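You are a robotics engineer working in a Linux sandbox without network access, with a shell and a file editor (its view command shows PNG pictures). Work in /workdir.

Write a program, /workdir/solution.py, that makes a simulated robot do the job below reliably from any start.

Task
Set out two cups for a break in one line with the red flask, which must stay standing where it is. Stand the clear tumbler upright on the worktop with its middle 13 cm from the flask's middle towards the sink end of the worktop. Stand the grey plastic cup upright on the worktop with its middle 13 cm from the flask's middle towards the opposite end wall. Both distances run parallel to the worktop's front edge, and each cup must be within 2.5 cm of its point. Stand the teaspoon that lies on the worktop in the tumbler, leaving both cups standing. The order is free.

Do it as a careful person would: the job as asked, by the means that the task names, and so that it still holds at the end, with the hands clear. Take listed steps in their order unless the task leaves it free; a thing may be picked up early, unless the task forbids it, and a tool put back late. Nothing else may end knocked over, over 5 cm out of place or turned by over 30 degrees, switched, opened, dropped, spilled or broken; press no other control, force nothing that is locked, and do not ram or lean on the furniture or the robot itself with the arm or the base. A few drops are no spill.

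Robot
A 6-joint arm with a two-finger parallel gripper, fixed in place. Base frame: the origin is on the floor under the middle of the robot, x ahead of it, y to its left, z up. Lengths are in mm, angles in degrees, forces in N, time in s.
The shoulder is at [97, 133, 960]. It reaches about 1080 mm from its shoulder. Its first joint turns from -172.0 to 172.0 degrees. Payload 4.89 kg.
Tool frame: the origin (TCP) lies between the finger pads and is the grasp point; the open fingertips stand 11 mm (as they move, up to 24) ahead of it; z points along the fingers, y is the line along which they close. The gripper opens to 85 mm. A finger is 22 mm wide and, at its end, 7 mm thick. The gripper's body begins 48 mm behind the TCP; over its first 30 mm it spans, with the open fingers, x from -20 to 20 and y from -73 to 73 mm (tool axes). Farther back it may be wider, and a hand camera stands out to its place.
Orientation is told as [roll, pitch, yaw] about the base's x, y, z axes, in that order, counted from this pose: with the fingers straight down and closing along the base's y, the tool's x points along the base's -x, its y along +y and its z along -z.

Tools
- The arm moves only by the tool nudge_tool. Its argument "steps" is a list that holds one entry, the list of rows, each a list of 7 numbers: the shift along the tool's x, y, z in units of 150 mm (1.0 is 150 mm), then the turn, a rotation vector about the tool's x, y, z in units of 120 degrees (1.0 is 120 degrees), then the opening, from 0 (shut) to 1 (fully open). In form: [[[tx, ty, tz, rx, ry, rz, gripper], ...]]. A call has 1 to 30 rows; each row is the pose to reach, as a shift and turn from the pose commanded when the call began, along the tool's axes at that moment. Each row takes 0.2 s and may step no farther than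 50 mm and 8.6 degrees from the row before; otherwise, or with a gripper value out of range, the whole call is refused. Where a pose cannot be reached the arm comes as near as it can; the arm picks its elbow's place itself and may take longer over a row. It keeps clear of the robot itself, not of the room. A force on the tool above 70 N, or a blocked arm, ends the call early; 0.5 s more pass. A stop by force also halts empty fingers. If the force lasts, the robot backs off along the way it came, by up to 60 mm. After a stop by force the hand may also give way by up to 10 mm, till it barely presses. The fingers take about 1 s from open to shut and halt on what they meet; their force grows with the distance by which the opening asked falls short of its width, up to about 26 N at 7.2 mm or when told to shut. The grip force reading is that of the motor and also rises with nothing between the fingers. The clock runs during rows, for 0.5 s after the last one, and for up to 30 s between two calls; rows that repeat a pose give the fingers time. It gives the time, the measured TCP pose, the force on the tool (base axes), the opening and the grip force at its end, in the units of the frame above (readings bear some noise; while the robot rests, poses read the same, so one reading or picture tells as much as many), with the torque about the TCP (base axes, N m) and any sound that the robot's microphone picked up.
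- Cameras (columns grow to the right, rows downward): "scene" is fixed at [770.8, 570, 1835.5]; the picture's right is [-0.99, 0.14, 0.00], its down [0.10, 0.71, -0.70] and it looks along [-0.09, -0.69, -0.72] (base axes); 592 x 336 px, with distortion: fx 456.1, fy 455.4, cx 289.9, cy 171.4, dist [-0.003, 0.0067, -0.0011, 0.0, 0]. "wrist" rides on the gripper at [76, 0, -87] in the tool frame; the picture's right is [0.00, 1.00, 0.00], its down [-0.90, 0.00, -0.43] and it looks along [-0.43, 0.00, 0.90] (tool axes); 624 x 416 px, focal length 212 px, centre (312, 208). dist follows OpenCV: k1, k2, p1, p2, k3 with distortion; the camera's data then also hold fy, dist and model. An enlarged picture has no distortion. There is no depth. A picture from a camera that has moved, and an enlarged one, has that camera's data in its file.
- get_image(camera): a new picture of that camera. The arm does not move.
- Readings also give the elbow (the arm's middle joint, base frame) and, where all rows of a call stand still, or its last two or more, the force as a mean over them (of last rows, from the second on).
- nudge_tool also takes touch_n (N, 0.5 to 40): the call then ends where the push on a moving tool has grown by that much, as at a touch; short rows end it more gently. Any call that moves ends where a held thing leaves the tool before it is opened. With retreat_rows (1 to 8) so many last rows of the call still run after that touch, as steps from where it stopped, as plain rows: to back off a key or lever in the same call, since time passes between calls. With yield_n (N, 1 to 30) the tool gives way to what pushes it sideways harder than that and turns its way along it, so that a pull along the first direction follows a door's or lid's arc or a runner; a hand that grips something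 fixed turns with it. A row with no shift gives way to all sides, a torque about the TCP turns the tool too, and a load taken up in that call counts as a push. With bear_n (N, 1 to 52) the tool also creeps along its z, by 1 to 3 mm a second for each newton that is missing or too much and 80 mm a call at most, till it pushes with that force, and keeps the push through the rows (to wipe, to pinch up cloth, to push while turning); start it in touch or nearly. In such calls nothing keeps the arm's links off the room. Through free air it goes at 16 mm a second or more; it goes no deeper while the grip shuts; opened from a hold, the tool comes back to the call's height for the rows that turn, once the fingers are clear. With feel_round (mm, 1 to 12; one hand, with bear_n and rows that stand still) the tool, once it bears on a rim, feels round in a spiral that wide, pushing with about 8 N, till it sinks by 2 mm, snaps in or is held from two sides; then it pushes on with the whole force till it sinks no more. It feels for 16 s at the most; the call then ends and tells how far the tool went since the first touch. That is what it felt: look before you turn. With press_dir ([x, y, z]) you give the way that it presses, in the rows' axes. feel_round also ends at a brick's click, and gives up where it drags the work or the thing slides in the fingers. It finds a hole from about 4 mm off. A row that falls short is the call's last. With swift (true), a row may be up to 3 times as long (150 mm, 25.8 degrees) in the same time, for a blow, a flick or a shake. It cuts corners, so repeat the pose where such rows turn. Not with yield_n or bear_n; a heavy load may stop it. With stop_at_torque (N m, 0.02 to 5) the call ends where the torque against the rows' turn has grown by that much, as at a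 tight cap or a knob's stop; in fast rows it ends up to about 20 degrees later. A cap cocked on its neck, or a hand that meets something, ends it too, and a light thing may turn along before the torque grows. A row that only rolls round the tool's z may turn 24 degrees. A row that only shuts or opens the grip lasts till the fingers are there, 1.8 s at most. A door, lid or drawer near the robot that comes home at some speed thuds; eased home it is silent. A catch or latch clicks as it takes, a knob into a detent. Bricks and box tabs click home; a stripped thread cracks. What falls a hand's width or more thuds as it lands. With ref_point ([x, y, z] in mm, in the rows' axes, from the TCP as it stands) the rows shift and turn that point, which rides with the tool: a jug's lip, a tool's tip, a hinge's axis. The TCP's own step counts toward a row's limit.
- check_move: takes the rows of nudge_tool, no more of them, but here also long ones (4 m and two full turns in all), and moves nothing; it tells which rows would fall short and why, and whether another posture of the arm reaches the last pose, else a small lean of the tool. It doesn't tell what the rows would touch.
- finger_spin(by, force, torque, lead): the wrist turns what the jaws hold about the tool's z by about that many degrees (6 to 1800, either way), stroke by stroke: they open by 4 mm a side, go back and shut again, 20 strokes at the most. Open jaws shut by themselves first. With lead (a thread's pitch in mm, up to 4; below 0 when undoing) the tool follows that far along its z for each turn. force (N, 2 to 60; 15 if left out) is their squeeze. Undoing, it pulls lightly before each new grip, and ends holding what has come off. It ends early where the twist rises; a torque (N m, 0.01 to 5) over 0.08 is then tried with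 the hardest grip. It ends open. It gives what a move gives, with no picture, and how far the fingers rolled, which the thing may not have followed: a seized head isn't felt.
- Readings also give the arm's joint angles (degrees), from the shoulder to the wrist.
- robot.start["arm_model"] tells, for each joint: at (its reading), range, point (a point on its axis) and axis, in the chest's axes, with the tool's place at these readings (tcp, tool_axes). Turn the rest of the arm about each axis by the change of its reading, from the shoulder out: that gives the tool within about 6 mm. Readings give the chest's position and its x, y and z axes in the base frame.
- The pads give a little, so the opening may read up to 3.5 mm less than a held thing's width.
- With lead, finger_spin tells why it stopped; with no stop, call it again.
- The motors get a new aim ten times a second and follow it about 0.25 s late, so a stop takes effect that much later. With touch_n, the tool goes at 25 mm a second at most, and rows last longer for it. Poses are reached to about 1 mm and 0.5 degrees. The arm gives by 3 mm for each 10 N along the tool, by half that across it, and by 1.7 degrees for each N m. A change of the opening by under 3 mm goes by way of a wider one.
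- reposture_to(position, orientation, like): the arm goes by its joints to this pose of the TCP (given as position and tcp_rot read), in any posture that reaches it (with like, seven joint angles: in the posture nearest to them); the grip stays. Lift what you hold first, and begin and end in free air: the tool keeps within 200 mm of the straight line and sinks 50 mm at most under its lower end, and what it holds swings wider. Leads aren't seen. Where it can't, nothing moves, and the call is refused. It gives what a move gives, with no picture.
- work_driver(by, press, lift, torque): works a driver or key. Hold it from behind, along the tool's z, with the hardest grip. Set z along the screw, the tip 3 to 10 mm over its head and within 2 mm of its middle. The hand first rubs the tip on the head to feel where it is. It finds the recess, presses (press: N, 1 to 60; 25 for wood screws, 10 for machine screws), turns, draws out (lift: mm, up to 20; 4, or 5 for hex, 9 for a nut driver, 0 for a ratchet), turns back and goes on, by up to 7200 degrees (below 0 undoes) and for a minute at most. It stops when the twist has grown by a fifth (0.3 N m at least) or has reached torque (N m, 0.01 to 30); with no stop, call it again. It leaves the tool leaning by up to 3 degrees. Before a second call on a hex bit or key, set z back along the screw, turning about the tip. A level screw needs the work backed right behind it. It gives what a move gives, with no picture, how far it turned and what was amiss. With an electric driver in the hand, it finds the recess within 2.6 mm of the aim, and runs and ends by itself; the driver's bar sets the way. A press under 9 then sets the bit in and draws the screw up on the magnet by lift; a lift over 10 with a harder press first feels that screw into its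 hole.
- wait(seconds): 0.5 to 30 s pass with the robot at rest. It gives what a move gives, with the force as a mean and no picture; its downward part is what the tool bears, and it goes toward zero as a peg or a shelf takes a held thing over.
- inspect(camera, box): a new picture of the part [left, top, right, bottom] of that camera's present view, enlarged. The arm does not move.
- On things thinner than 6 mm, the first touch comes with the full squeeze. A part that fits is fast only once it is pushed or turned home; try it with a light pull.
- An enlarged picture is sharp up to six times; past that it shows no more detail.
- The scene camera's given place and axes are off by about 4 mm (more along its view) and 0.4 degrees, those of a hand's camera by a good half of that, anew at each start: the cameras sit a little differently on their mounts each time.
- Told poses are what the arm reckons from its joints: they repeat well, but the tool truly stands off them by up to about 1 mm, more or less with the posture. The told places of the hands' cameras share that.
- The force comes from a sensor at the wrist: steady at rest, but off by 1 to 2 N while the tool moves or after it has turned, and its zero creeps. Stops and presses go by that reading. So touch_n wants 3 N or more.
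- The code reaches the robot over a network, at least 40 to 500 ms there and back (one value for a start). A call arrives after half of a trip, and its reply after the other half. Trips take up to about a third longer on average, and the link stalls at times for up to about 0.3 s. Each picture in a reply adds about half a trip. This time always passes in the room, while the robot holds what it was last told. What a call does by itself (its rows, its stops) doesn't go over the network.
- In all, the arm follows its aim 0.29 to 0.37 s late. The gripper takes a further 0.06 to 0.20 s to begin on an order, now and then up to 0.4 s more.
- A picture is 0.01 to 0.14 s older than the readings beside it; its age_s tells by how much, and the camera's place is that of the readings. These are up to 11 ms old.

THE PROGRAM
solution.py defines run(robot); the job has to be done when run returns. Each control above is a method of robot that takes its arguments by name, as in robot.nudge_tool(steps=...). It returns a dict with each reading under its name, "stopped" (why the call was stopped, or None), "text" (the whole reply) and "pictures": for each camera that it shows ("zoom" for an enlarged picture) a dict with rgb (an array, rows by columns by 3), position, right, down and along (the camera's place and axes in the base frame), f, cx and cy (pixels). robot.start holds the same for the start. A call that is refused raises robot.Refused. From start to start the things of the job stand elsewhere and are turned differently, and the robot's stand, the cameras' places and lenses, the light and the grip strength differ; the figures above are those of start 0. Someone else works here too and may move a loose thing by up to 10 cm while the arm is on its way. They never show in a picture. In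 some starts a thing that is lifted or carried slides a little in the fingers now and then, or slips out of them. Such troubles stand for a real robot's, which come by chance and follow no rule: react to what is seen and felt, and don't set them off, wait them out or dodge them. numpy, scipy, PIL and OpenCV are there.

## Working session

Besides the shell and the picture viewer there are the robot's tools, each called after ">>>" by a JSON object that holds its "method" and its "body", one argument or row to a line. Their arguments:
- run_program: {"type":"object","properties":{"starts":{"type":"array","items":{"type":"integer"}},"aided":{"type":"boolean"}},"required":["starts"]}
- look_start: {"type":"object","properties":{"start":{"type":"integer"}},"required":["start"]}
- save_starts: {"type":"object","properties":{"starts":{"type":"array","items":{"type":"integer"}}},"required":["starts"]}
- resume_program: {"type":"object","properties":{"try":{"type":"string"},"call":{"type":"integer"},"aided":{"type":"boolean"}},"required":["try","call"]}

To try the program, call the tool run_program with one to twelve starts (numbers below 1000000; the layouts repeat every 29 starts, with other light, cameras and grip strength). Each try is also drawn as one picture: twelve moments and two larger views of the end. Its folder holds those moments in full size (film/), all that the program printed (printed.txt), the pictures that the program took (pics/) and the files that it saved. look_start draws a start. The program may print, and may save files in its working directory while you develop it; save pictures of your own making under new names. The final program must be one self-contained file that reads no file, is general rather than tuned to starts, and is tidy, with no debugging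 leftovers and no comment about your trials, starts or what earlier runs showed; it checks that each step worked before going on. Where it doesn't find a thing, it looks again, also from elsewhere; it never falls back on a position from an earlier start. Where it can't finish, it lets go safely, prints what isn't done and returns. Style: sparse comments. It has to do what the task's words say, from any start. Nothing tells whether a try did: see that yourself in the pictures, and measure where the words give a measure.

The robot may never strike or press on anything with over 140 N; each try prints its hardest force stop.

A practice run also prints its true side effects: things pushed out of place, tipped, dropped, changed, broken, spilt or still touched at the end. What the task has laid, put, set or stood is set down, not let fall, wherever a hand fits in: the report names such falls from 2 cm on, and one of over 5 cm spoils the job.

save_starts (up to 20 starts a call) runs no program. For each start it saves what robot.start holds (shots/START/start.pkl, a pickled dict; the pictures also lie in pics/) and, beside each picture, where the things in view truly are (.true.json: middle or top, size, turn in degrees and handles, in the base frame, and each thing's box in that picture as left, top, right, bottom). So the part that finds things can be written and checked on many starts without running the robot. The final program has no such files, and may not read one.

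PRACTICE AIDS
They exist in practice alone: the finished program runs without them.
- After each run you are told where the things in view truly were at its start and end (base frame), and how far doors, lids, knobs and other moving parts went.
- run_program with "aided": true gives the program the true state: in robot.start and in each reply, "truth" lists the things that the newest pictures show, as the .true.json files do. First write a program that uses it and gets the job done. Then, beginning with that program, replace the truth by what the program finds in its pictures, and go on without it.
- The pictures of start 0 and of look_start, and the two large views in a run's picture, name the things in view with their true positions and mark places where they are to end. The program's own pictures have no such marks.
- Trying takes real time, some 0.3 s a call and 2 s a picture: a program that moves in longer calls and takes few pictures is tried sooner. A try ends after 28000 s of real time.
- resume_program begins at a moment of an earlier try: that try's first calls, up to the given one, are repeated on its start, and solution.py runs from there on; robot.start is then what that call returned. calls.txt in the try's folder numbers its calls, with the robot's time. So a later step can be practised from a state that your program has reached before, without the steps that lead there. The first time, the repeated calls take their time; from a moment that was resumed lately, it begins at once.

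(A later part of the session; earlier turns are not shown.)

```bash
cd /workdir && sed -n 420,800p solution.py
```

```text
        self.base = point[0] + robot.start["chest position"]
        self.upper = np.linalg.norm(np.cross(point[3] - point[1], axis[1]))
        self.fore = np.linalg.norm(np.cross(point[4] - point[3], axis[1]))
        self.offset = (point[5] - point[0]) @ axis[1]
        self.link = abs((point[6] - point[5]) @ axis[5])
        self.hand = (model["tcp"] - point[5]) @ axis[6]
        self.gap, self.strongest = OPEN, 0.0
        self.note(robot.start)

    def note(self, reading):
        self.width, self.squeeze = reading["width"], reading["gripper_force"]
        self.strongest = max(self.strongest, self.squeeze)
        tilt, roll, heading = Rotation.from_euler("xyz", reading["tcp_rot"], degrees=True).as_euler("yxz", degrees=True)
        joints = reading["joint angles"]
        rough = joints[0] - joints[6]
        self.pose = np.array([*reading["position"], rough + wrap(heading - rough), -tilt, roll])

    def outward(self, place):
        """The heading at which the last joint is in the middle of its range."""
        v = np.asarray(place)[..., :2] - self.base[:2]
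        return bearing(v) - np.degrees(np.arctan2(self.offset, np.linalg.norm(v, axis=-1)))

    def links(self, poses):
        """Whether each pose is within reach, and balls (centres, radii) that cover wrist and forearm."""
        axes = axes_of(poses)
        x, z = axes[..., 0], axes[..., 2]
        wrist = poses[:, :3] - self.hand * z - self.base
        span = np.linalg.norm(wrist[:, :2], axis=1)
        swing = bearing(wrist) - np.degrees(np.arcsin(np.clip(self.offset / span, -1, 1)))
        side = np.c_[unit(swing + 90), 0 * swing]
        ahead = np.cross(z, side)
        bend = np.linalg.norm(ahead, axis=1)
        ahead /= bend[:, None] + 1e-9
        spin = np.degrees(np.arctan2(np.sum(np.cross(-ahead, x) * z, 1), np.sum(-ahead * x, 1)))
        knee = wrist - self.link * ahead
        end = knee - self.offset * side
        reach = np.linalg.norm(end, axis=1, keepdims=True)
        along = (self.upper ** 2 - self.fore ** 2 + reach ** 2) / (2 * reach)
        elbow = (along * end + np.sqrt(np.maximum(self.upper ** 2 - along ** 2, 0)) * np.cross(end, side)) / reach
        able = (reach[:, 0] < self.upper + self.fore - 4) & (reach[:, 0] > 230) & (span > self.offset + 90)
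        able &= (np.abs(spin) < 171) & (bend > 0.4)
        runs = [(wrist, knee - 20 * ahead, 5), (knee, end + 45 * side, 4), (end + 6 * side, elbow + 6 * side, 11)]
        centres = np.concatenate([np.linspace(a, b, n, axis=1) for a, b, n in runs], 1) + self.base
        return able, centres, np.r_[np.full(9, 42.0), 67, 67, 67, 50, 42, 42, 42, 50, 67, 70, 75]

    @staticmethod
    def hand_balls(gap):
        """Balls [x, y, z, radius] that cover the hand, in the tool frame; the first six are the fingers."""
        tip = np.interp(gap, [0, 30, 60, OPEN], [24, 23, 19, 11])
        half = gap / 2
        pairs = [(half + 4, tip - 9, 12), (half + 7, tip - 26, 13), (half + 14, tip - 47, 22),
                 (half / 2 + 29, -55, 23), (45, -78, 26)]
        balls = [(0, side * y, z, r) for y, z, r in pairs for side in (-1, 1)]
        balls += [(0, 0, -72, 24), (-37, 0, -102, 27), (52, 0, -114, 16), (82, 0, -99, 25)]
        return np.array(balls + [(0, 0, z, 41) for z in range(-105, -270, -27)], float)

    def balls(self):
        hand = self.hand_balls(self.width)
        _, centres, radii = self.links(self.pose[None])
        return np.r_[np.c_[from_tool(self.pose, hand[:, :3]), hand[:, 3]], np.c_[centres[0], radii]]

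    def holds(self):
        return self.width > self.gap + 1.5

    def follow(self, stops, speed=40.0, touch=None):
        """Go through the poses in straight lines at speed mm a row; tell why it ended early, if it did."""
        path, last = [], self.pose
        for stop in stops:
            change = stop - last
            rows = max(np.linalg.norm(change[:3]) / speed, np.linalg.norm(change[3:]) / 6.5)
            ramp = 1 if touch else 3
            count = int(rows) + ramp
            pace = np.minimum(np.minimum(np.arange(count), np.arange(count)[::-1]) + 1, ramp)
            path += list(last + np.outer(np.cumsum(pace) / pace.sum(), change))
            last = stop
        path, held = np.array(path + [last]), self.holds()
        while len(path):
            part, now = path[:30], axes_of(self.pose)
            shift = (part[:, :3] - self.pose[:3]) @ now / 150
            turn = Rotation.from_matrix(now.T @ axes_of(part)).as_rotvec(degrees=True) / 120
            rows = np.c_[shift, turn, np.full(len(part), self.gap / OPEN)]
            reply = self.robot.nudge_tool(steps=[rows.tolist()], **({"touch_n": touch} if touch else {}))
            self.note(reply)
            stopped = reply["stopped"]
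            if held and not self.holds():
                raise Setback("the held thing slipped out of the fingers")
            if stopped and "left the tool" not in stopped:
                return stopped
            reached = np.linalg.norm(part - self.pose, axis=1).argmin() if stopped else len(part)
            path = path[max(reached, 1):]
        return None

    def move(self, *stops, **how):
        stopped = self.follow(stops, **how)
        if stopped:
            raise Setback(f"a move ended early: {stopped}")
        if np.linalg.norm(self.pose[:3] - stops[-1][:3]) > 12:
            raise Setback("the hand fell short of its pose")

    def grip(self, gap):
        if gap != self.gap:
            self.gap = gap
            self.note(self.robot.nudge_tool(steps=[[[0.0] * 6 + [float(gap / OPEN)]] * 3]))

    def seize(self, gap):
        """Shut the fingers on a thing, and once more if they stall short of their full force."""
        self.grip(gap)
        for _ in range(2):
            if self.holds() and self.squeeze < 0.7 * self.strongest:
                self.grip(min(self.width + 12, OPEN))
                self.grip(gap)


class Planner:
    """Chooses grips and routes that keep the whole arm clear of what stands on the worktop."""

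    def __init__(self, arm, world):
        self.arm, self.world = arm, world
        self.random = np.random.default_rng(0)

    def room(self, poses, gap, posts, load=None):
        """Least distance of arm, hand and load from the posts, wall, rack and worktop, per pose."""
        shape, poses = poses.shape[:-1], poses.reshape(-1, 6)
        able, link_centres, link_radii = self.arm.links(poses)
        hand = self.arm.hand_balls(gap)
        balls = hand if load is None else np.vstack([hand, load])
        centres = poses[:, None, :3] + balls[:, :3] @ axes_of(poses).transpose(0, 2, 1)
        centres, radii = np.concatenate([centres, link_centres], 1), np.r_[balls[:, 3], link_radii]
        room = (centres[:, 6:len(hand), 2] - TOP - hand[6:, 3]).min(1) + 10
        room = np.minimum(room, (link_centres[..., 2] - TOP - link_radii).min(1))
        room = np.minimum(room, (DEPTH - self.world.depth(centres) - radii).min(1))
        for x, y, radius, top in posts:
            apart = outside(np.hypot(centres[..., 0] - x, centres[..., 1] - y) - radius, centres[..., 2] - top)
            room = np.minimum(room, (apart - radii).min(1))
        # The rack is only roughly known, so it makes a pose costly but never rules it out.
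        from_rack = (self.world.from_rack(centres) - radii).min(1)
        room = np.minimum(room, np.maximum(from_rack, 6 + from_rack / 100))
        return np.where(able, room, -999.0).reshape(shape)

    def room_along(self, stops, *args):
        lines = [np.linspace(a, b, 4) for a, b in zip(stops, stops[1:])]
        return self.room(np.concatenate(lines), *args).min(0)

    @staticmethod
    def tightness(room):
        return np.where(room < 3, np.inf, np.maximum(35 - room, 0) ** 2 / 15)

    def route(self, goal, posts, load=None, level=False):
        """Stops that lead to the goal pose; a level route rises only if there is no way round."""
        start, gap = self.arm.pose, max(self.arm.gap, min(self.arm.width, OPEN))
        ends = self.room(np.array([start, goal]), gap, posts, load)
        least = min(8, ends[ends > -900].min(initial=99) - 2)

        def cost(a, b):
            a, b = np.broadcast_arrays(np.atleast_2d(a), np.atleast_2d(b))
            length = np.linalg.norm((b - a) * [1, 1, 1, 2.5, 4, 4], axis=1)
            line = np.linspace(a, b, 33)[1:]
            room = self.room(line, gap, posts, load)
            risk = (np.maximum(50 - room, 0) / 12) ** 2
            if load is not None:
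                over = (dist(line[:, :, None], posts) - posts[:, 2]).min(2)
                risk += np.maximum(70 - self.world.depth(line), 0) / 15 + np.maximum(70 - over, 0) / 15
                risk += (line[..., 2] - TOP) / 100
            return np.where(room.min(0) < least, np.inf, 40 + length * (1 + risk.mean(0)))

        count = 160
        for ceiling in [TOP] * 4 * level + [TOP + 380] * 2:
            via = start + self.random.uniform(-0.2, 1.2, (count, 3)).clip(0, 1)[:, [0, 0, 0, 1, 2, 2]] * (goal - start)
            via[:, :2] += self.random.normal(size=(count, 2)) * self.random.uniform(10, 200, (count, 1))
            via[:, 2] += self.random.uniform(0, 1, count) ** 2 * np.maximum(ceiling - via[:, 2], 0)
            first, last = cost(start, via), cost(via, goal)
            i, j = grid(np.argsort(first)[:48:3], np.argsort(last)[:48:3]).astype(int).T
            double = first[i] + cost(via[i], via[j]) + last[j]
            one, two = np.argmin(first + last), np.argmin(double)
            price, stops = min([(cost(start, goal)[0], []), (first[one] + last[one], [via[one]]),
                                (double[two], [via[i[two]], via[j[two]]])], key=lambda option: option[0])
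            if np.isfinite(price):
                return stops + [goal]
        raise Setback("no clear route")

    def viewpoint(self, spot):
        """A pose above the flask's height from which the spot shows beside the fingers."""
        tilt, turn, aside, ahead = grid([0, 10, 20, 30], [0, -25, 25],
                                        [0, -90, 90, -200, 200], [0, -70, 70, -150, 150, 250]).T
        heading = bearing(self.world.frame[1]) + turn
        poses = np.c_[0 * tilt, 0 * tilt, 0 * tilt + OVERVIEW, heading, tilt, 0 * tilt]
        eye = poses[:, :3] + axes_of(poses) @ HAND_CAMERA
        aim = eye[:, :2] + ((eye[:, 2] - TOP) * np.tan(np.radians(tilt + 10)))[:, None] * unit(heading)
        poses[:, :2] = spot[:2] - aim + np.c_[aside, ahead] @ self.world.frame
        cost = 4 * self.tightness(self.room_along([poses, shifted(poses, up=15)], OPEN, self.world.posts()))
        return poses[np.argmin(cost + 3 * np.abs(tilt - 18) + 2 * np.abs(turn) + np.hypot(aside, ahead))]

    def hover(self, pose, rise):
        """The pose drawn back until the camera looks down on the rims, and by rise more, as far as there is room."""
        rise += max(TOP + 185 - from_tool(pose, HAND_CAMERA)[2], 0)
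        raised = shifted(pose, up=rise)
        raised[:2] -= rise * np.tan(np.radians(max(pose[4] - 15, 0))) * unit(pose[3])
        poses = np.linspace(pose, raised, 8)
        return poses[np.cumprod(self.room(poses[1:], self.arm.gap, self.world.posts()) > 5).sum()]

    @staticmethod
    def over_cup(grasp):
        return shifted(grasp, up=34, back=14)

    def cup_stances(self, name, place, tilts, posts):
        """Per tilt, the best pose to hold a cup that stands at place, and its cost."""
        turns = np.arange(-160, 161, 10)
        level = TOP + SHAPES[name].height - 17
        poses = grid([place[0]], [place[1]], [level], self.arm.outward(place) + turns, tilts, [0])
        poses = shifted(poses, back=2).reshape(len(turns), len(tilts), 6)
        room = self.room_along([shifted(poses, up=-5), shifted(poses, up=CARRY), self.over_cup(poses)], OPEN, posts)
        cost = self.tightness(room) + 0.06 * np.abs(turns)[:, None]
        return poses[cost.argmin(0), np.arange(len(tilts))], cost.min(0)

    def cup_move(self, name, goal):
        """Cost and grasp pose for taking a cup to goal; the tilt has to suit both ends."""
        tilts = np.arange(0, 66, 5)
        grasps, taking = self.cup_stances(name, self.world.places[name], tilts, self.world.posts(without=[name]))
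        posts = self.world.left_behind(name)
        cost = taking + self.cup_stances(name, goal, tilts, posts)[1] + 0.4 * tilts
        if (dist(posts, goal) - posts[:, 2])[posts[:, 3] < TOP + 105].min(initial=99) < SHAPES[name].rim + 6:
            cost += np.inf
        return cost.min(), grasps[cost.argmin()]

    def parking(self, name):
        """A free place for a cup that is in the way, if there is one."""
        spots = self.world.spots()
        posts = np.r_[self.world.posts(), self.world.posts(finished=True)]
        room = (dist(spots[:, None], posts) - posts[:, 2]).min(1)
        spots = spots[np.argsort(0.1 * dist(spots, self.world.places[name]) - np.minimum(room, 150))[:8]]
        return next((spot for spot in spots if np.isfinite(self.cup_move(name, spot)[0])), None)

    def spoon_grasps(self, place, styles, gap=SPOON_GAP):
        """Poses with the fingertips on the worktop astride the handle, for styles [station, turn, lean, roll]."""
        station, turn, lean, roll = styles.T
        spot = place[:2] + station[:, None] * unit(place[2])
        outward = self.arm.outward(spot)
        poses = np.c_[spot, 0 * lean, outward + wrap(place[2] + 180 + turn - outward), -lean, roll]
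        axes = axes_of(poses)
        poses[:, 2] = TOP - (axes[:, 2] @ grid([-11, 11], [-gap / 2 - 7, gap / 2 + 7], [23]).T).min(1)
        poses[:, :2] -= np.einsum("nij,nj->ni", axes, np.c_[np.clip(-lean / 5, -6, 6), 0 * lean, 0 * lean + 20])[:, :2]
        return poses

    @staticmethod
    def over_spoon(grasp):
        return shifted(grasp, up=20, back=30)

    @staticmethod
    def grip_of(style):
        return np.array([style[0] + style[2] / 4, 90 - style[2], 0])

    def spoon_costs(self, place, styles, posts):
        poses = self.spoon_grasps(place, styles)
        room = self.room_along([poses, self.over_spoon(poses)], SPOON_GAP, posts)
        middle = spoon_spine(styles[:, 0])
        height = np.minimum(lying(place, middle), overturned(place, middle))[:, 2] - TOP
        bite = height - 14 * np.sin(np.radians(np.abs(styles[:, 3])))
        return self.tightness(np.where(bite > 1.5, room, 0)) + 1.5 * (8 - bite) ** 2

    def spoon_pick(self, place, posts):
        """Cost and style of the best grip by which a lying spoon can be stood in the tumbler."""
        styles = grid([-25, -18, -12], [0, -7, 7, -14, 14], [5, 12, 20, 28, 36, 45], [0, -6, 6, -11, 11, -16, 16])
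        cost = self.spoon_costs(place, styles, posts) + np.abs(styles - SPOON_STYLE) @ [0.6, 0.8, 0.5, 0.6]
        best = np.argsort(cost)[:12]
        standing_it = np.array([self.spoon_stance(self.grip_of(styles[i]))[0] for i in best])
        choice = np.argmin(cost[best] + np.minimum(standing_it, 999))
        return cost[best[choice]], styles[best[choice]]

    def spoon_shift(self, without=()):
        """Cost, style and new place for laying the spoon down where there is room to take it properly."""
        place, posts = self.world.places["spoon"], self.world.posts(without=["spoon", *without])
        styles = grid([-28, -15, -4], [0, -15, 15, 165, 180, 195], np.arange(-45, 46, 15), np.arange(-24, 25, 8))
        cost = self.spoon_costs(place, styles, posts)
        cost += 0.2 * np.abs(styles[:, 2]) + 40 * np.abs(unit(styles[:, 1])[:, 1])
        style = styles[cost.argmin()]
        posts = np.r_[posts, self.world.posts(without=["spoon"], finished=True)]
        places = np.array([[*spot, angle] for spot in self.world.spots() for angle in range(0, 360, 30)])
        spines = lying(places, spoon_spine([-70, -35, 0, 70]))
        room = (dist(spines[:, :, None], posts) - posts[:, 2]).min((1, 2))
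        room = np.minimum(room, np.minimum(2 * self.world.depth(spines), self.world.from_rack(spines)).min(1))
        effort = 0.05 * dist(places, place) + 0.05 * np.abs(wrap(places[:, 2] - place[2])) - np.minimum(room, 100)
        best = np.argsort(effort)[:40]
        laying = [self.spoon_costs(places[i], np.array([style, SPOON_STYLE]), posts).sum() for i in best]
        choice = np.argmin(laying + effort[best])
        return cost.min() + laying[choice], style, places[best[choice]]

    def spoon_stance(self, grip):
        """Cost and pose for standing a held spoon on the tumbler's floor."""
        centre = self.world.places["tumbler"]
        handle, tip = pinched(grip, spoon_spine([-35, 70]))
        direction = tip - handle
        turn, lean = grid(np.arange(-120, 121, 10), [3, 9, 15]).T
        tilt = np.degrees(np.arctan2(direction[0], direction[2])) - lean
        heading = self.arm.outward(centre) + turn
        foot = centre - 0.5 * lean[:, None] * unit(heading)
        poses = np.c_[foot, 0 * turn + TOP + GLASS_FLOOR, heading, tilt, 0 * turn]
        poses[:, :3] -= axes_of(poses) @ tip
        stops = [shifted(poses, up=105), poses, self.clear_of_spoon(poses)]
        room = self.room_along(stops, SPOON_GAP, self.world.posts(without=["spoon", "tumbler"]))
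        rim = np.insert(ring(38, TOP + SHAPES["tumbler"].height, 12)[0] + [*centre, 0], 2, 2, axis=1)
        cost = self.tightness(room) + self.tightness(self.room(poses, SPOON_GAP, rim) + 22)
        cost += 0.06 * np.abs(turn) + 0.5 * np.abs(lean - 15)
        return cost.min(), poses[cost.argmin()]

    @staticmethod
    def clear_of_spoon(stance):
        return shifted(stance, up=20, back=65)


class World:
    """What the cameras have shown of the worktop and the things on it."""

    def __init__(self, robot, arm):
        self.robot, self.arm = robot, arm
        self.places, self.doubted, self.rack, self.spoon_leans = {}, {}, None, None
        self.frame, self.origin = unit([90, 0]), arm.pose[:2] + [400, 0]
        self.calibrate = partial(View(robot.start["pictures"]["wrist"]).mount_error, arm.pose)
        self.overviews, self.pad_edges, self.mount_error = [], [], np.zeros(3)

    def look(self, camera="wrist", reply=None):
        view = View((reply or self.robot.get_image(camera=camera))["pictures"][camera])
        if camera == "wrist":
            if self.arm.width > OPEN - 1 and len(self.pad_edges) < 8:
                self.pad_edges.append(edge_field(view.gray, 0.7, 0.05, thin=True))
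                self.mount_error = self.calibrate(np.mean(self.pad_edges, 0))[1]
            view.eye += axes_of(self.arm.pose) @ self.mount_error
        view.clear = view.past(self.arm.balls())
        view.clear_worktop = view.past(self.balls(without=["tumbler", "spoon"]))
        return view

    def find_front(self, views):
        """Set the frame on the front edge: towards the sink (left, facing the worktop) and towards the wall."""
        flask = self.places["flask"]

        def match(lines):
            return sum(view.match_front(lines, flask) for view in views)

        lines = grid(bearing(flask - self.arm.base[:2]) + np.arange(-60, 60), np.arange(60, DEPTH, 7))
        score, (inward, distance) = climb(match, lines[match(lines).argmax()], [1, 7], 3)
        self.frame, self.origin = unit([inward + 90, inward]), flask - distance * unit(inward)
        return score > 0.9

    def depth(self, points):
        return (points[..., :2] - self.origin) @ self.frame[1]

    def find_rack(self):
        for view in self.overviews[-3:]:
            view.clear = view.past(self.balls() + [0, 0, 0, 14])
        corners = self.origin + grid(np.arange(-750, -SPACING - 40, 10), np.arange(20, 200, 15)) @ self.frame
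        scores = sum(view.match_rack(corners, self.frame) for view in self.overviews[-10:])
        if scores.max() > 0.25:
            self.rack = corners[scores.argmax()] + RACK[:2] * [-0.5, 0.5] @ self.frame

    def from_rack(self, points):
        if self.rack is None:
            return np.full(points.shape[:-1], 999.0)
        beside = np.abs((points[..., :2] - self.rack) @ self.frame.T) - RACK[:2] / 2
        return outside(outside(beside[..., 0], beside[..., 1]), points[..., 2] - TOP - RACK[2])

    def on_worktop(self, points):
        within = (np.abs(self.depth(points) - DEPTH / 2) < DEPTH / 2) & (dist(points, self.arm.base) < 1200)
        return within & (self.from_rack(points * [1, 1, 0]) > -25)

    def under_tumbler(self, spoon):
        spine = lying(spoon, spoon_spine(np.arange(-70, 71, 10)))
        return "tumbler" in self.places and dist(spine, self.places["tumbler"]).min() < 25

    def goal(self, name):
        return self.places["flask"] + (SPACING if name == "tumbler" else -SPACING) * self.frame[0]

    def posts(self, without=(), finished=False):
        """Upright cylinders [x, y, radius, top] round the things, as they stand now or with the cups set out."""
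        posts = []
        for name, place in self.places.items():
            if name == "spoon" and name not in without:
                points = lying(place, SPOON_BALLS[:, :3])
                posts += [[x, y, radius, TOP + 14] for (x, y, _), radius in zip(points, SPOON_BALLS[:, 3])]
            elif name not in without:
                x, y = self.goal(name) if finished and name in CUPS else place
                posts.append([x, y, SHAPES[name].rim, TOP + SHAPES[name].height])
        if self.spoon_leans is not None and "spoon" not in without:
```

```bash
cd /workdir && sed -n 800,1150p solution.py
```

```text
        if self.spoon_leans is not None and "spoon" not in without:
            handle = standing([*self.places["tumbler"], self.spoon_leans], spoon_spine([-65, -40]))
            posts += [[x, y, 10, z + 6] for x, y, z in handle]
        return np.reshape(posts, (-1, 4))

    def left_behind(self, name):
        """The posts that stay where they are when the named thing is carried off."""
        return self.posts(without=[name] + ["spoon"] * (name == "tumbler" and self.spoon_leans is not None))

    def balls(self, without=()):
        stacks = [[x, y, z, radius] for x, y, radius, top in self.posts(without) for z in np.arange(TOP + 12, top, 25)]
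        return np.reshape(stacks, (-1, 4))

    def spots(self):
        """Points on the stretch of worktop that the things and their goals span."""
        known = [place[:2] for place in self.places.values()] + [self.goal(name) for name in CUPS]
        along = (known - self.origin) @ self.frame[0]
        offsets = grid(np.arange(along.min() + 30, along.max() - 30, 30), np.arange(65, 480, 30))
        return self.origin + offsets @ self.frame

    @staticmethod
    def consensus(place, per_view, views, benefit):
        """The mean of the two best scores near a place, and the mean place, in which close views count most."""
        def agreeing(seen):
            same = [(score, other) for score, other in seen if dist(other, place) < 20]
            return [(0.0, place)] + [fit for fit in same if (np.abs(wrap(fit[1] - place)) < 20).all()]

        fits = [best_of(agreeing(seen)) for seen in per_view]
        scores = np.array([score for score, _ in fits])
        ranges = np.linalg.norm([view.eye - [*place[:2], TOP] for view in views], axis=1)
        shift = np.average([wrap(other - place) for _, other in fits], 0, ((scores + 1e-3) / ranges) ** 5)
        return np.sort([*scores, benefit])[-2:].mean(), place + shift

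    def weigh(self, sightings, views, leniency=0.0):
        """Take each thing to be where the views agree best; gives the names of those not found."""
        missing = []
        for name, per_view in sightings.items():
            good = GOOD_MATCH[name]
            places = [place for _, place in sum(per_view, []) if name != "spoon" or not self.under_tumbler(place)]
            score, place = best_of(self.consensus(place, per_view, views, good - 0.15) for place in places)
            if score > good - leniency:
                self.places[name] = place
            else:
                missing.append(name)
        if "spoon" not in missing:
            self.spoon_leans = None
        elif "tumbler" not in missing and (leniency or self.spoon_leans is not None):
            score, place = best_of(view.fit_standing_spoon(self.places["tumbler"]) for view in views)
            if score > 0.6 - leniency:
                self.spoon_leans = place[2]
                self.places.pop("spoon", None)
                missing.remove("spoon")
        return missing

    def glance(self, target):
        """Measure the target from close by, and notice if anything in view has been moved."""
        view = self.look()
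        for name, place in self.places.items():
            score, fitted = view.fit(name, place)
            if score < GOOD_MATCH[name] + 0.15:
                other, elsewhere = best_of(view.search(name, place, 140, self.on_worktop))
                if other > max(score, GOOD_MATCH[name]) + (0 if name == target else 0.15):
                    self.places[name] = elsewhere
                    continue
            if name == target and score > GOOD_MATCH[name] - 0.05:
                self.places[name] = fitted
            elif name == target:
                self.doubt(name)

    def doubt(self, name):
        """Break off over a thing that does not show from close by, unless overviews have since confirmed it."""
        if name not in self.doubted or dist(self.doubted[name], self.places[name]) > 12:
            self.doubted[name] = self.places[name]
            raise Setback(f"the {name} is not where it was seen")


class Job:
    """Looks, takes the next step that the worktop's state calls for, and looks again."""

    def __init__(self, robot):
        self.robot = robot
        self.arm = Arm(robot)
        self.world = World(robot, self.arm)
        self.plan = Planner(self.arm, self.world)
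        self.hold = None

    def go(self, pose):
        self.arm.move(*self.plan.route(pose, self.world.posts()))

    def get_bearings(self):
        """Find the flask and the worktop's front edge, looking round from above if need be."""
        arm, world = self.arm, self.world
        views = [world.look(camera, self.robot.start) for camera in ("scene", "wrist")]
        ahead = bearing(arm.pose[:2] - arm.base[:2])
        for turn in (0, -35, -70, 0, 35, 70, None):
            score, flask = best_of(view.find_flask(arm.base, 1200) for view in views)
            if score > 0.4:
                world.places["flask"] = flask
                if world.find_front(views) or turn is None:
                    return views
                ahead = bearing(flask - arm.base[:2])
            if turn is not None:
                spot = arm.base[:2] + 560 * unit(ahead + turn)
                lookout = np.array([*spot, OVERVIEW, ahead + turn, 15, 0])
                if not world.places:
                    arm.move(shifted(arm.pose, up=OVERVIEW - arm.pose[2]), speed=5, touch=5)
                self.go(lookout)
                views += [world.look("scene"), world.look()]
        raise Setback("the flask is nowhere to be seen")

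    def survey(self, least=1):
        """Look from above, and from more and more places until everything is found."""
        world, views = self.world, []
        sightings = {name: [] for name in GOOD_MATCH}
        known = np.array([place[:2] for place in world.places.values()] + [world.origin] * (len(world.places) == 1))
        spots = [(known.min(0) + known.max(0)) / 2 + 25 * world.frame[1], *(world.origin + SEARCH_SPOTS @ world.frame)]
        last_seen = dict(world.places)
        while spots:
            self.go(self.plan.viewpoint(spots.pop(0)))
            self.arm.grip(OPEN)
            views.append(world.look())
            world.overviews.append(copy(views[-1]))
            world.find_rack()
            for name, per_view in sightings.items():
                per_view.append(views[-1].search(name, world.origin + 250 * world.frame[1], 680, world.on_worktop))
            missing = world.weigh(sightings, views)
            if not missing and len(views) >= least:
                break
            spots[:0] = next(([last_seen.pop(name)] for name in missing if name in last_seen), [])
        else:
            for name in world.weigh(sightings, views, leniency=0.07):
                world.places.pop(name, None)
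                if name in ("spoon", "tumbler"):
                    world.spoon_leans = None
        world.find_rack()
        return views

    def approach(self, name, choose, over):
        """Close in on a thing until it shows where it was expected; gives the grasp pose and the plan's rest."""
        for rise in (60, 0, 0, 0, 0):
            before = self.world.places[name]
            cost, grasp, *rest = choose()
            if np.isinf(cost):
                raise Setback(f"there is no room to take the {name}")
            self.go(self.plan.hover(over(grasp), rise))
            self.world.glance(name)
            change = self.world.places[name] - before
            turn = wrap(change[2:]).sum()
            if not rise and np.linalg.norm(change[:2]) < 5 and abs(turn) < 4:
                reach = grasp[:2] - before[:2]
                grasp[:2] = before[:2] + change[:2] + np.linalg.norm(reach) * unit(bearing(reach) + turn)
                grasp[3] += turn
                return grasp, *rest
        raise Setback(f"the {name} does not stay in one place")

    def carry(self, pose):
        name, _, load = self.hold
        self.arm.move(*self.plan.route(pose, self.world.left_behind(name), load, level=name in CUPS), speed=25)

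    def release(self):
        name, self.hold = self.hold.name, None
        self.arm.grip(OPEN if name in CUPS else SPOON_GAP)
        self.arm.move((self.plan.over_cup if name in CUPS else self.plan.over_spoon)(self.arm.pose), speed=12)

    def set_down(self, pose):
        self.carry(shifted(pose, up=CARRY) if self.hold.name in CUPS else self.plan.over_spoon(pose))
        # A thing that has slid in the fingers meets the worktop early or late, so the touch decides.
        self.arm.follow([shifted(pose, up=12)], speed=4, touch=4)
        if not self.arm.follow([shifted(pose, up=-32)], speed=1.6, touch=4):
            raise Setback(f"the {self.hold.name} did not meet the worktop")
        self.release()

    def move_cup(self, name, goal):
        arm, world, plan = self.arm, self.world, self.plan
        aim, = self.approach(name, partial(plan.cup_move, name, goal), plan.over_cup)
        for aside in (0, 2.5, -2.5):
            grasp = np.r_[from_tool(aim, [0, aside, 0]), aim[3:]]
            arm.move(plan.over_cup(grasp), speed=12)
            if not arm.follow([grasp], speed=4, touch=5):
                break
        else:
            raise Setback(f"the fingers do not pass the {name}")
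        arm.seize(2 * SHAPES[name].rim - 14)
        if abs(arm.width - 2 * SHAPES[name].rim) > 5:
            arm.grip(OPEN)
            arm.move(plan.over_cup(grasp), speed=12)
            raise Setback(f"the fingers did not close on the {name}")
        radii = SHAPES[name].rim + np.array([4, 0, -3])
        self.hold = Hold(name, grasp, np.c_[grid([0], [0], [0, -35, -65]) @ axes_of(grasp), radii])
        arm.move(shifted(grasp, up=CARRY), speed=12)
        self.set_down(plan.cup_stances(name, goal, [grasp[4]], world.left_behind(name))[0][0])
        world.places[name] = goal

    def take_spoon(self, choose):
        """Pick the spoon up in the style that choose gives; passes on the style and the rest of that choice."""
        arm, world, plan = self.arm, self.world, self.plan

        def with_pose():
            cost, style, *rest = choose()
            return cost, plan.spoon_grasps(world.places["spoon"], style[None])[0], style, *rest

        arm.grip(SPOON_GAP)
        grasp, style, *rest = self.approach("spoon", with_pose, plan.over_spoon)
        place = world.places["spoon"]
        arm.move(plan.over_spoon(grasp), shifted(grasp, up=8), speed=5, touch=6)
        if not arm.follow([shifted(grasp, up=-8)], speed=1.2, touch=4):
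            raise Setback("the fingertips did not find the worktop")
        narrow, wide = (plan.spoon_grasps(place, style[None], gap)[0, 2] for gap in (16, SPOON_GAP))
        grasp[2] = arm.pose[2] + 0.3 + narrow - wide
        arm.move(grasp)
        arm.seize(0)
        if not arm.holds() or arm.width > 14:
            arm.grip(SPOON_GAP)
            raise Setback("the fingers did not close on the spoon's handle")
        load = (lying(place, SPOON_BALLS[:, :3]) - grasp[:3]) @ axes_of(grasp)
        self.hold = Hold("spoon", grasp, np.c_[load * [1, 0, 1], SPOON_BALLS[:, 3]])
        arm.move(plan.over_spoon(grasp), speed=12)
        return style, *rest

    def shift_spoon(self):
        style, place = self.take_spoon(self.plan.spoon_shift)
        self.set_down(self.plan.spoon_grasps(place, style[None])[0])
        self.world.places["spoon"] = place

    def see_grip(self, grip):
        """How the spoon sits in the fingers now, and the view that shows it."""
        view = self.world.look()
        score, seen = view.fit_held_spoon(self.arm.pose, grip)
        grip = seen if score > 0.33 else grip
        self.hold.load[:, :3] = pinched(grip, SPOON_BALLS[:, :3])
        return grip, view

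    def stand_spoon(self):
        arm, world, plan = self.arm, self.world, self.plan
        style, = self.take_spoon(lambda: plan.spoon_pick(world.places["spoon"], world.posts(without=["spoon"])))
        grip, _ = self.see_grip(plan.grip_of(style))
        for _ in range(4):
            cost, pose = plan.spoon_stance(grip)
            if np.isinf(cost):
                raise Setback("the spoon cannot be stood from this grip")
            self.carry(shifted(pose, up=105))
            bowl = self.hold.load[-1].copy()
            grip, view = self.see_grip(grip)
            if view.lacks("tumbler", world.places["tumbler"]):
                world.doubt("tumbler")
            if np.linalg.norm(self.hold.load[-1] - bowl) > 13:
                continue
            if not arm.follow([shifted(pose, up=14)], speed=5, touch=3.5):
                arm.follow([shifted(pose, up=-8)], speed=1.2, touch=3)
            if arm.pose[2] < pose[2] + 30:
                break
            arm.move(shifted(pose, up=105), speed=12)
            grip, _ = self.see_grip(grip)
        else:
            raise Setback("the spoon does not go into the tumbler")
        self.hold = None
        arm.grip(SPOON_GAP)
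        del world.places["spoon"]
        world.spoon_leans = pose[3] + 180
        arm.move(plan.clear_of_spoon(arm.pose), speed=12)

    def recover(self):
        """Put back whatever is still held, and lift the hand clear."""
        arm = self.arm
        if self.hold and arm.holds():
            try:
                self.set_down(self.hold.origin)
            except (Setback, self.robot.Refused):
                if self.hold and arm.holds():
                    arm.follow([shifted(arm.pose, up=TOP - arm.pose[2])], speed=2.5, touch=4)
                    self.release()
        if self.hold and self.hold.name in CUPS:
            self.world.places[self.hold.name] = arm.pose[:2]
            arm.grip(OPEN)
        self.hold = None
        ways = np.array([shifted(arm.pose, up=45 - back, back=back) for back in (0, 15, 30, 45)])
        arm.follow([ways[self.plan.room(ways, arm.gap, self.world.posts()).argmax()]], speed=5, touch=8)

    def astray(self, limit):
        places = self.world.places
        return [name for name in CUPS if name in places and dist(places[name], self.world.goal(name)) > limit]

    def next_step(self):
        world, plan = self.world, self.plan
        astray, spoon = self.astray(TOLERANCE / 2), world.places.get("spoon")
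        blocked = [world.goal(name) for name in astray]
        if spoon is not None:
            picking = plan.spoon_pick(spoon, world.posts(without=["spoon"], finished=True))[0]
            spine = lying(spoon, SPOON_BALLS[:, :3])
            if any(dist(spine, world.goal(name)).min() < SHAPES[name].rim + 22 for name in astray):
                picking = np.inf
            if picking > 40 and plan.spoon_shift()[0] + 25 < picking:
                return self.shift_spoon
            if np.isfinite(picking) and "tumbler" in world.places and not astray:
                return self.stand_spoon
            if np.isinf(picking) and np.isfinite(plan.spoon_shift(without=CUPS)[0]):
                blocked.append(spoon)
        costs = {name: plan.cup_move(name, world.goal(name))[0] for name in astray}
        if np.isfinite(min(costs.values(), default=np.inf)):
            name = min(costs, key=costs.get)
            return partial(self.move_cup, name, world.goal(name))
        return self.clearing_step(blocked) if blocked else None

    def clearing_step(self, blocked):
        """A step that puts a cup aside, the nearer to one of the blocked places the better."""
        places = self.world.places
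        cups = [(min(dist(places[name], place) for place in blocked), name) for name in CUPS if name in places]
        for distance, name in sorted(cups):
            spot = self.plan.parking(name) if distance < 200 else None
            if spot is not None:
                return partial(self.move_cup, name, spot)
        return None

    def undone(self):
        if "flask" not in self.world.places:
            return ["the flask was not found, so nothing could be set out beside it"]
        left = [f"the {name} was not found standing" for name in CUPS if name not in self.world.places]
        left += [f"the {name} is not at its point" for name in self.astray(TOLERANCE)]
        return left + ["the teaspoon was not seen standing in the tumbler"] * (self.world.spoon_leans is None)

    def work(self):
        setbacks = 0
        for steps_left in range(MOST_STEPS, -3, -1):
            try:
                if setbacks:
                    self.recover()
                if "flask" in self.world.places:
                    self.survey(least=min(setbacks, 4))
                else:
                    self.world.find_front(self.get_bearings() + self.survey(least=2))
                step = self.next_step() if steps_left > 0 and "flask" in self.world.places else None
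                if step is None:
                    return
                step()
                setbacks = 0
            except (Setback, self.robot.Refused) as trouble:
                print(f"Setback: {trouble}")
                setbacks += 1


def run(robot):
    job = Job(robot)
    job.work()
    undone = job.undone()
    print("Not done: " + "; ".join(undone) if undone else "Both cups are set out, with the teaspoon in the tumbler.")
```

>>> {"method": "run_program", "body": {
  "starts": [159,160,161,162,163,164,165,166,167,168,169,170]
}}

```text
start 159: the program ran to its end; ended at 169 s after 75 calls; force stops 0; side effects: none; picture: runs/035_start159/film.png
truly, at the start (base frame, mm): tumbler middle [898.0, -218.0, 896.0], turned 99.0 degrees; right worktop top [437.0, -748.0, 850.0], turned -135.0 degrees; plastic cup middle [678.0, -389.0, 900.0], turned -63.0 degrees; teaspoon middle [602.0, -233.0, 857.0], turned 99.0 degrees; glass top [898.0, -218.0, 862.0], turned 99.0 degrees; vacuum flask middle [816.0, -502.0, 976.0], turned -135.0 degrees; flask cup middle [816.0, -502.0, 1082.0], turned -135.0 degrees
truly, at the end (base frame, mm): tumbler middle [906.0, -402.0, 896.0], turned 45.0 degrees; right worktop top [437.0, -748.0, 850.0], turned -135.0 degrees; plastic cup middle [729.0, -596.0, 900.0], turned -31.0 degrees; teaspoon middle [917.0, -410.0, 918.0], turned 133.0 degrees; vacuum flask middle [816.0, -502.0, 976.0], turned -135.0 degrees; flask cup middle [816.0, -502.0, 1082.0], turned -135.0 degrees
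Setback: the held thing slipped out of the fingers
Both cups are set out, with the teaspoon in the tumbler.

start 160: the program ran to its end; ended at 148 s after 60 calls; force stops 0; side effects: none; picture: runs/035_start160/film.png
truly, at the start (base frame, mm): tumbler middle [698.0, -51.0, 896.0], turned 59.0 degrees; right worktop top [437.0, -748.0, 850.0], turned -135.0 degrees; plastic cup middle [638.0, -462.0, 900.0], turned -70.0 degrees; teaspoon middle [723.0, -243.0, 857.0], turned 28.0 degrees; glass top [698.0, -51.0, 862.0], turned 59.0 degrees; vacuum flask middle [896.0, -460.0, 976.0], turned -135.0 degrees; dish rack middle [331.0, -716.0, 913.0], turned -135.0 degrees
truly, at the end (base frame, mm): tumbler middle [990.0, -371.0, 896.0], turned 16.0 degrees; right worktop top [437.0, -748.0, 850.0], turned -135.0 degrees; plastic cup middle [804.0, -554.0, 900.0], turned -37.0 degrees; teaspoon middle [1000.0, -379.0, 917.0], turned 143.0 degrees; vacuum flask middle [896.0, -460.0, 976.0], turned -135.0 degrees; flask cup middle [896.0, -460.0, 1082.0], turned -135.0 degrees
Both cups are set out, with the teaspoon in the tumbler.

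start 161: the program ran to its end; ended at 141 s after 62 calls; force stops 0; side effects: none; picture: runs/035_start161/film.png
truly, at the start (base frame, mm): tumbler middle [822.0, -44.0, 896.0], turned -94.0 degrees; right worktop top [437.0, -748.0, 850.0], turned -135.0 degrees; plastic cup middle [451.0, -550.0, 900.0], turned 171.0 degrees; teaspoon middle [480.0, -387.0, 857.0], turned 147.0 degrees; glass top [822.0, -44.0, 862.0], turned -94.0 degrees; vacuum flask middle [770.0, -367.0, 976.0], turned -135.0 degrees
truly, at the end (base frame, mm): tumbler middle [863.0, -278.0, 896.0], turned -144.0 degrees; right worktop top [437.0, -748.0, 850.0], turned -135.0 degrees; plastic cup middle [678.0, -460.0, 900.0], turned 150.0 degrees; teaspoon middle [873.0, -286.0, 917.0], turned 142.0 degrees; glass top [863.0, -278.0, 862.0], turned -144.0 degrees; vacuum flask middle [770.0, -367.0, 976.0], turned -135.0 degrees; flask cup middle [770.0, -367.0, 1082.0], turned -135.0 degrees
Both cups are set out, with the teaspoon in the tumbler.

start 162: the program ran to its end; ended at 139 s after 61 calls; force stops 0; side effects: none; picture: runs/035_start162/film.png
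truly, at the start (base frame, mm): tumbler middle [844.0, -73.0, 896.0], turned 50.0 degrees; right worktop top [472.0, -783.0, 850.0], turned -135.0 degrees; plastic cup middle [481.0, -513.0, 900.0], turned 148.0 degrees; teaspoon middle [605.0, -376.0, 857.0], turned 102.0 degrees; glass top [844.0, -73.0, 862.0], turned 50.0 degrees; vacuum flask middle [900.0, -298.0, 976.0], turned -135.0 degrees; flask cup middle [900.0, -298.0, 1082.0], turned -135.0 degrees
truly, at the end (base frame, mm): tumbler middle [994.0, -207.0, 896.0], turned -6.0 degrees; right worktop top [472.0, -783.0, 850.0], turned -135.0 degrees; plastic cup middle [810.0, -391.0, 900.0], turned -136.0 degrees; teaspoon middle [1005.0, -214.0, 917.0], turned 142.0 degrees; glass top [994.0, -207.0, 862.0], turned -6.0 degrees; vacuum flask middle [900.0, -298.0, 976.0], turned -135.0 degrees; flask cup middle [900.0, -298.0, 1082.0], turned -135.0 degrees
Both cups are set out, with the teaspoon in the tumbler.

start 163: the program ran to its end; ended at 138 s after 56 calls; force stops 0; side effects: none; picture: runs/035_start163/film.png
truly, at the start (base frame, mm): tumbler middle [787.0, -235.0, 896.0], turned 74.0 degrees; right worktop top [366.0, -748.0, 850.0], turned -135.0 degrees; plastic cup middle [414.0, -388.0, 900.0], turned -79.0 degrees; teaspoon middle [571.0, -153.0, 857.0], turned 172.0 degrees; glass top [787.0, -235.0, 862.0], turned 74.0 degrees; vacuum flask middle [572.0, -380.0, 976.0], turned -135.0 degrees; flask cup middle [572.0, -380.0, 1082.0], turned -135.0 degrees
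truly, at the end (base frame, mm): tumbler middle [664.0, -290.0, 896.0], turned 54.0 degrees; plastic cup middle [479.0, -474.0, 900.0], turned -98.0 degrees; teaspoon middle [673.0, -299.0, 917.0], turned 143.0 degrees; vacuum flask middle [572.0, -380.0, 976.0], turned -135.0 degrees; flask cup middle [572.0, -380.0, 1082.0], turned -135.0 degrees
Both cups are set out, with the teaspoon in the tumbler.

start 164: the program ran to its end; ended at 186 s after 76 calls; force stops 0; side effects: none; picture: runs/035_start164/film.png
truly, at the start (base frame, mm): tumbler middle [864.0, -88.0, 896.0], turned 110.0 degrees; plastic cup middle [750.0, -303.0, 900.0], turned -138.0 degrees; teaspoon middle [610.0, -154.0, 857.0], turned -64.0 degrees; glass top [864.0, -88.0, 862.0], turned 110.0 degrees; vacuum flask middle [851.0, -339.0, 976.0], turned -135.0 degrees
truly, at the end (base frame, mm): tumbler middle [943.0, -244.0, 896.0], turned 60.0 degrees; right worktop top [472.0, -713.0, 850.0], turned -135.0 degrees; plastic cup middle [763.0, -436.0, 900.0], turned -92.0 degrees; teaspoon middle [953.0, -252.0, 917.0], turned 142.0 degrees; glass top [943.0, -244.0, 862.0], turned 60.0 degrees; vacuum flask middle [851.0, -339.0, 976.0], turned -135.0 degrees; flask cup middle [851.0, -339.0, 1082.0], turned -135.0 degrees
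Setback: the held thing slipped out of the fingers
Both cups are set out, with the teaspoon in the tumbler.

start 165: the program ran to its end; ended at 425 s after 145 calls; force stops 0; side effects: none; picture: runs/035_start165/film.png
truly, at the start (base frame, mm): tumbler middle [723.0, -46.0, 896.0], turned -77.0 degrees; right worktop top [437.0, -748.0, 850.0], turned -135.0 degrees; plastic cup middle [577.0, -375.0, 900.0], turned -151.0 degrees; teaspoon middle [656.0, -318.0, 857.0], turned 150.0 degrees; glass top [723.0, -46.0, 862.0], turned -77.0 degrees; vacuum flask middle [878.0, -345.0, 976.0], turned -135.0 degrees; dish rack middle [310.0, -737.0, 913.0], turned -135.0 degrees
truly, at the end (base frame, mm): tumbler middle [972.0, -254.0, 896.0], turned -126.0 degrees; right worktop top [437.0, -748.0, 850.0], turned -135.0 degrees; plastic cup middle [789.0, -440.0, 900.0], turned -103.0 degrees; teaspoon middle [916.0, -124.0, 857.0], turned -169.0 degrees; glass top [972.0, -254.0, 862.0], turned -126.0 degrees; vacuum flask middle [878.0, -345.0, 976.0], turned -135.0 degrees; flask cup middle [878.0, -345.0, 1082.0], turned -135.0 degrees
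Setback: the held thing slipped out of the fingers
Setback: the spoon is not where it was seen
Setback: the held thing slipped out of the fingers
Both cups are set out, with the teaspoon in the tumbler.

start 166: the program ran to its end; ended at 171 s after 61 calls; force stops 0; side effects: none; picture: runs/035_start166/film.png
truly, at the start (base frame, mm): tumbler middle [672.0, -74.0, 896.0], turned 96.0 degrees; plastic cup middle [533.0, -489.0, 900.0], turned 116.0 degrees; teaspoon middle [679.0, -307.0, 857.0], turned -31.0 degrees; vacuum flask middle [833.0, -486.0, 976.0], turned -135.0 degrees
truly, at the end (base frame, mm): tumbler middle [928.0, -395.0, 896.0], turned 43.0 degrees; plastic cup middle [743.0, -579.0, 900.0], turned 165.0 degrees; teaspoon middle [937.0, -403.0, 918.0], turned 136.0 degrees; vacuum flask middle [833.0, -486.0, 976.0], turned -135.0 degrees; flask cup middle [833.0, -486.0, 1082.0], turned -135.0 degrees
Both cups are set out, with the teaspoon in the tumbler.

start 167: the program ran to its end; ended at 149 s after 58 calls; force stops 0; side effects: none; picture: runs/035_start167/film.png
truly, at the start (base frame, mm): tumbler middle [449.0, -167.0, 896.0], turned 123.0 degrees; right worktop top [154.0, -890.0, 850.0], turned -135.0 degrees; plastic cup middle [307.0, -564.0, 900.0], turned -170.0 degrees; teaspoon middle [363.0, -324.0, 857.0], turned -155.0 degrees; glass top [449.0, -167.0, 862.0], turned 123.0 degrees; vacuum flask middle [682.0, -528.0, 976.0], turned -135.0 degrees; flask cup middle [682.0, -528.0, 1082.0], turned -135.0 degrees
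truly, at the end (base frame, mm): tumbler middle [777.0, -443.0, 896.0], turned 83.0 degrees; right worktop top [154.0, -890.0, 850.0], turned -135.0 degrees; plastic cup middle [594.0, -626.0, 900.0], turned -180.0 degrees; teaspoon middle [787.0, -451.0, 917.0], turned 139.0 degrees; glass top [777.0, -443.0, 862.0], turned 83.0 degrees; vacuum flask middle [682.0, -528.0, 976.0], turned -135.0 degrees; flask cup middle [682.0, -528.0, 1082.0], turned -135.0 degrees
Both cups are set out, with the teaspoon in the tumbler.

start 168: the program ran to its end; ended at 166 s after 67 calls; force stops 0; side effects: none; picture: runs/035_start168/film.png
truly, at the start (base frame, mm): tumbler middle [782.0, -232.0, 896.0], turned -17.0 degrees; plastic cup middle [586.0, -527.0, 900.0], turned -57.0 degrees; teaspoon middle [627.0, -122.0, 857.0], turned -91.0 degrees; glass top [782.0, -232.0, 862.0], turned -17.0 degrees; vacuum flask middle [815.0, -544.0, 976.0], turned -135.0 degrees
truly, at the end (base frame, mm): tumbler middle [907.0, -449.0, 896.0], turned -68.0 degrees; plastic cup middle [727.0, -643.0, 900.0], turned -13.0 degrees; teaspoon middle [917.0, -458.0, 917.0], turned 142.0 degrees; glass top [907.0, -449.0, 862.0], turned -68.0 degrees; vacuum flask middle [815.0, -544.0, 976.0], turned -135.0 degrees; flask cup middle [815.0, -544.0, 1082.0], turned -135.0 degrees
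Both cups are set out, with the teaspoon in the tumbler.

start 169: the program ran to its end; ended at 206 s after 86 calls; force stops 0; side effects: none; picture: runs/035_start169/film.png
truly, at the start (base frame, mm): tumbler middle [828.0, -139.0, 896.0], turned 50.0 degrees; plastic cup middle [424.0, -345.0, 900.0], turned -100.0 degrees; teaspoon middle [591.0, -184.0, 857.0], turned -141.0 degrees; glass top [828.0, -139.0, 862.0], turned 50.0 degrees; vacuum flask middle [645.0, -332.0, 976.0], turned -135.0 degrees; flask cup middle [645.0, -332.0, 1082.0], turned -135.0 degrees
truly, at the end (base frame, mm): tumbler middle [738.0, -246.0, 896.0], turned -1.0 degrees; right worktop top [437.0, -748.0, 850.0], turned -135.0 degrees; plastic cup middle [553.0, -425.0, 900.0], turned -124.0 degrees; teaspoon middle [744.0, -257.0, 918.0], turned 112.0 degrees; glass top [738.0, -246.0, 862.0], turned -1.0 degrees; vacuum flask middle [645.0, -332.0, 976.0], turned -135.0 degrees; flask cup middle [645.0, -332.0, 1082.0], turned -135.0 degrees
Setback: the fingers did not close on the spoon's handle
Setback: the held thing slipped out of the fingers
Both cups are set out, with the teaspoon in the tumbler.

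start 170: the program ran to its end; ended at 172 s after 76 calls; force stops 0; side effects: none; picture: runs/035_start170/film.png
truly, at the start (base frame, mm): tumbler middle [757.0, -243.0, 896.0], turned 34.0 degrees; right worktop top [437.0, -748.0, 850.0], turned -135.0 degrees; plastic cup middle [506.0, -397.0, 900.0], turned 118.0 degrees; teaspoon middle [464.0, -279.0, 857.0], turned 62.0 degrees; glass top [757.0, -243.0, 862.0], turned 34.0 degrees; vacuum flask middle [844.0, -325.0, 976.0], turned -135.0 degrees; flask cup middle [844.0, -325.0, 1082.0], turned -135.0 degrees
truly, at the end (base frame, mm): tumbler middle [941.0, -237.0, 896.0], turned -7.0 degrees; right worktop top [437.0, -748.0, 850.0], turned -135.0 degrees; plastic cup middle [758.0, -424.0, 900.0], turned 172.0 degrees; teaspoon middle [951.0, -245.0, 917.0], turned 137.0 degrees; vacuum flask middle [844.0, -325.0, 976.0], turned -135.0 degrees; flask cup middle [844.0, -325.0, 1082.0], turned -135.0 degrees
Setback: the fingers do not pass the tumbler
Both cups are set out, with the teaspoon in the tumbler.
```

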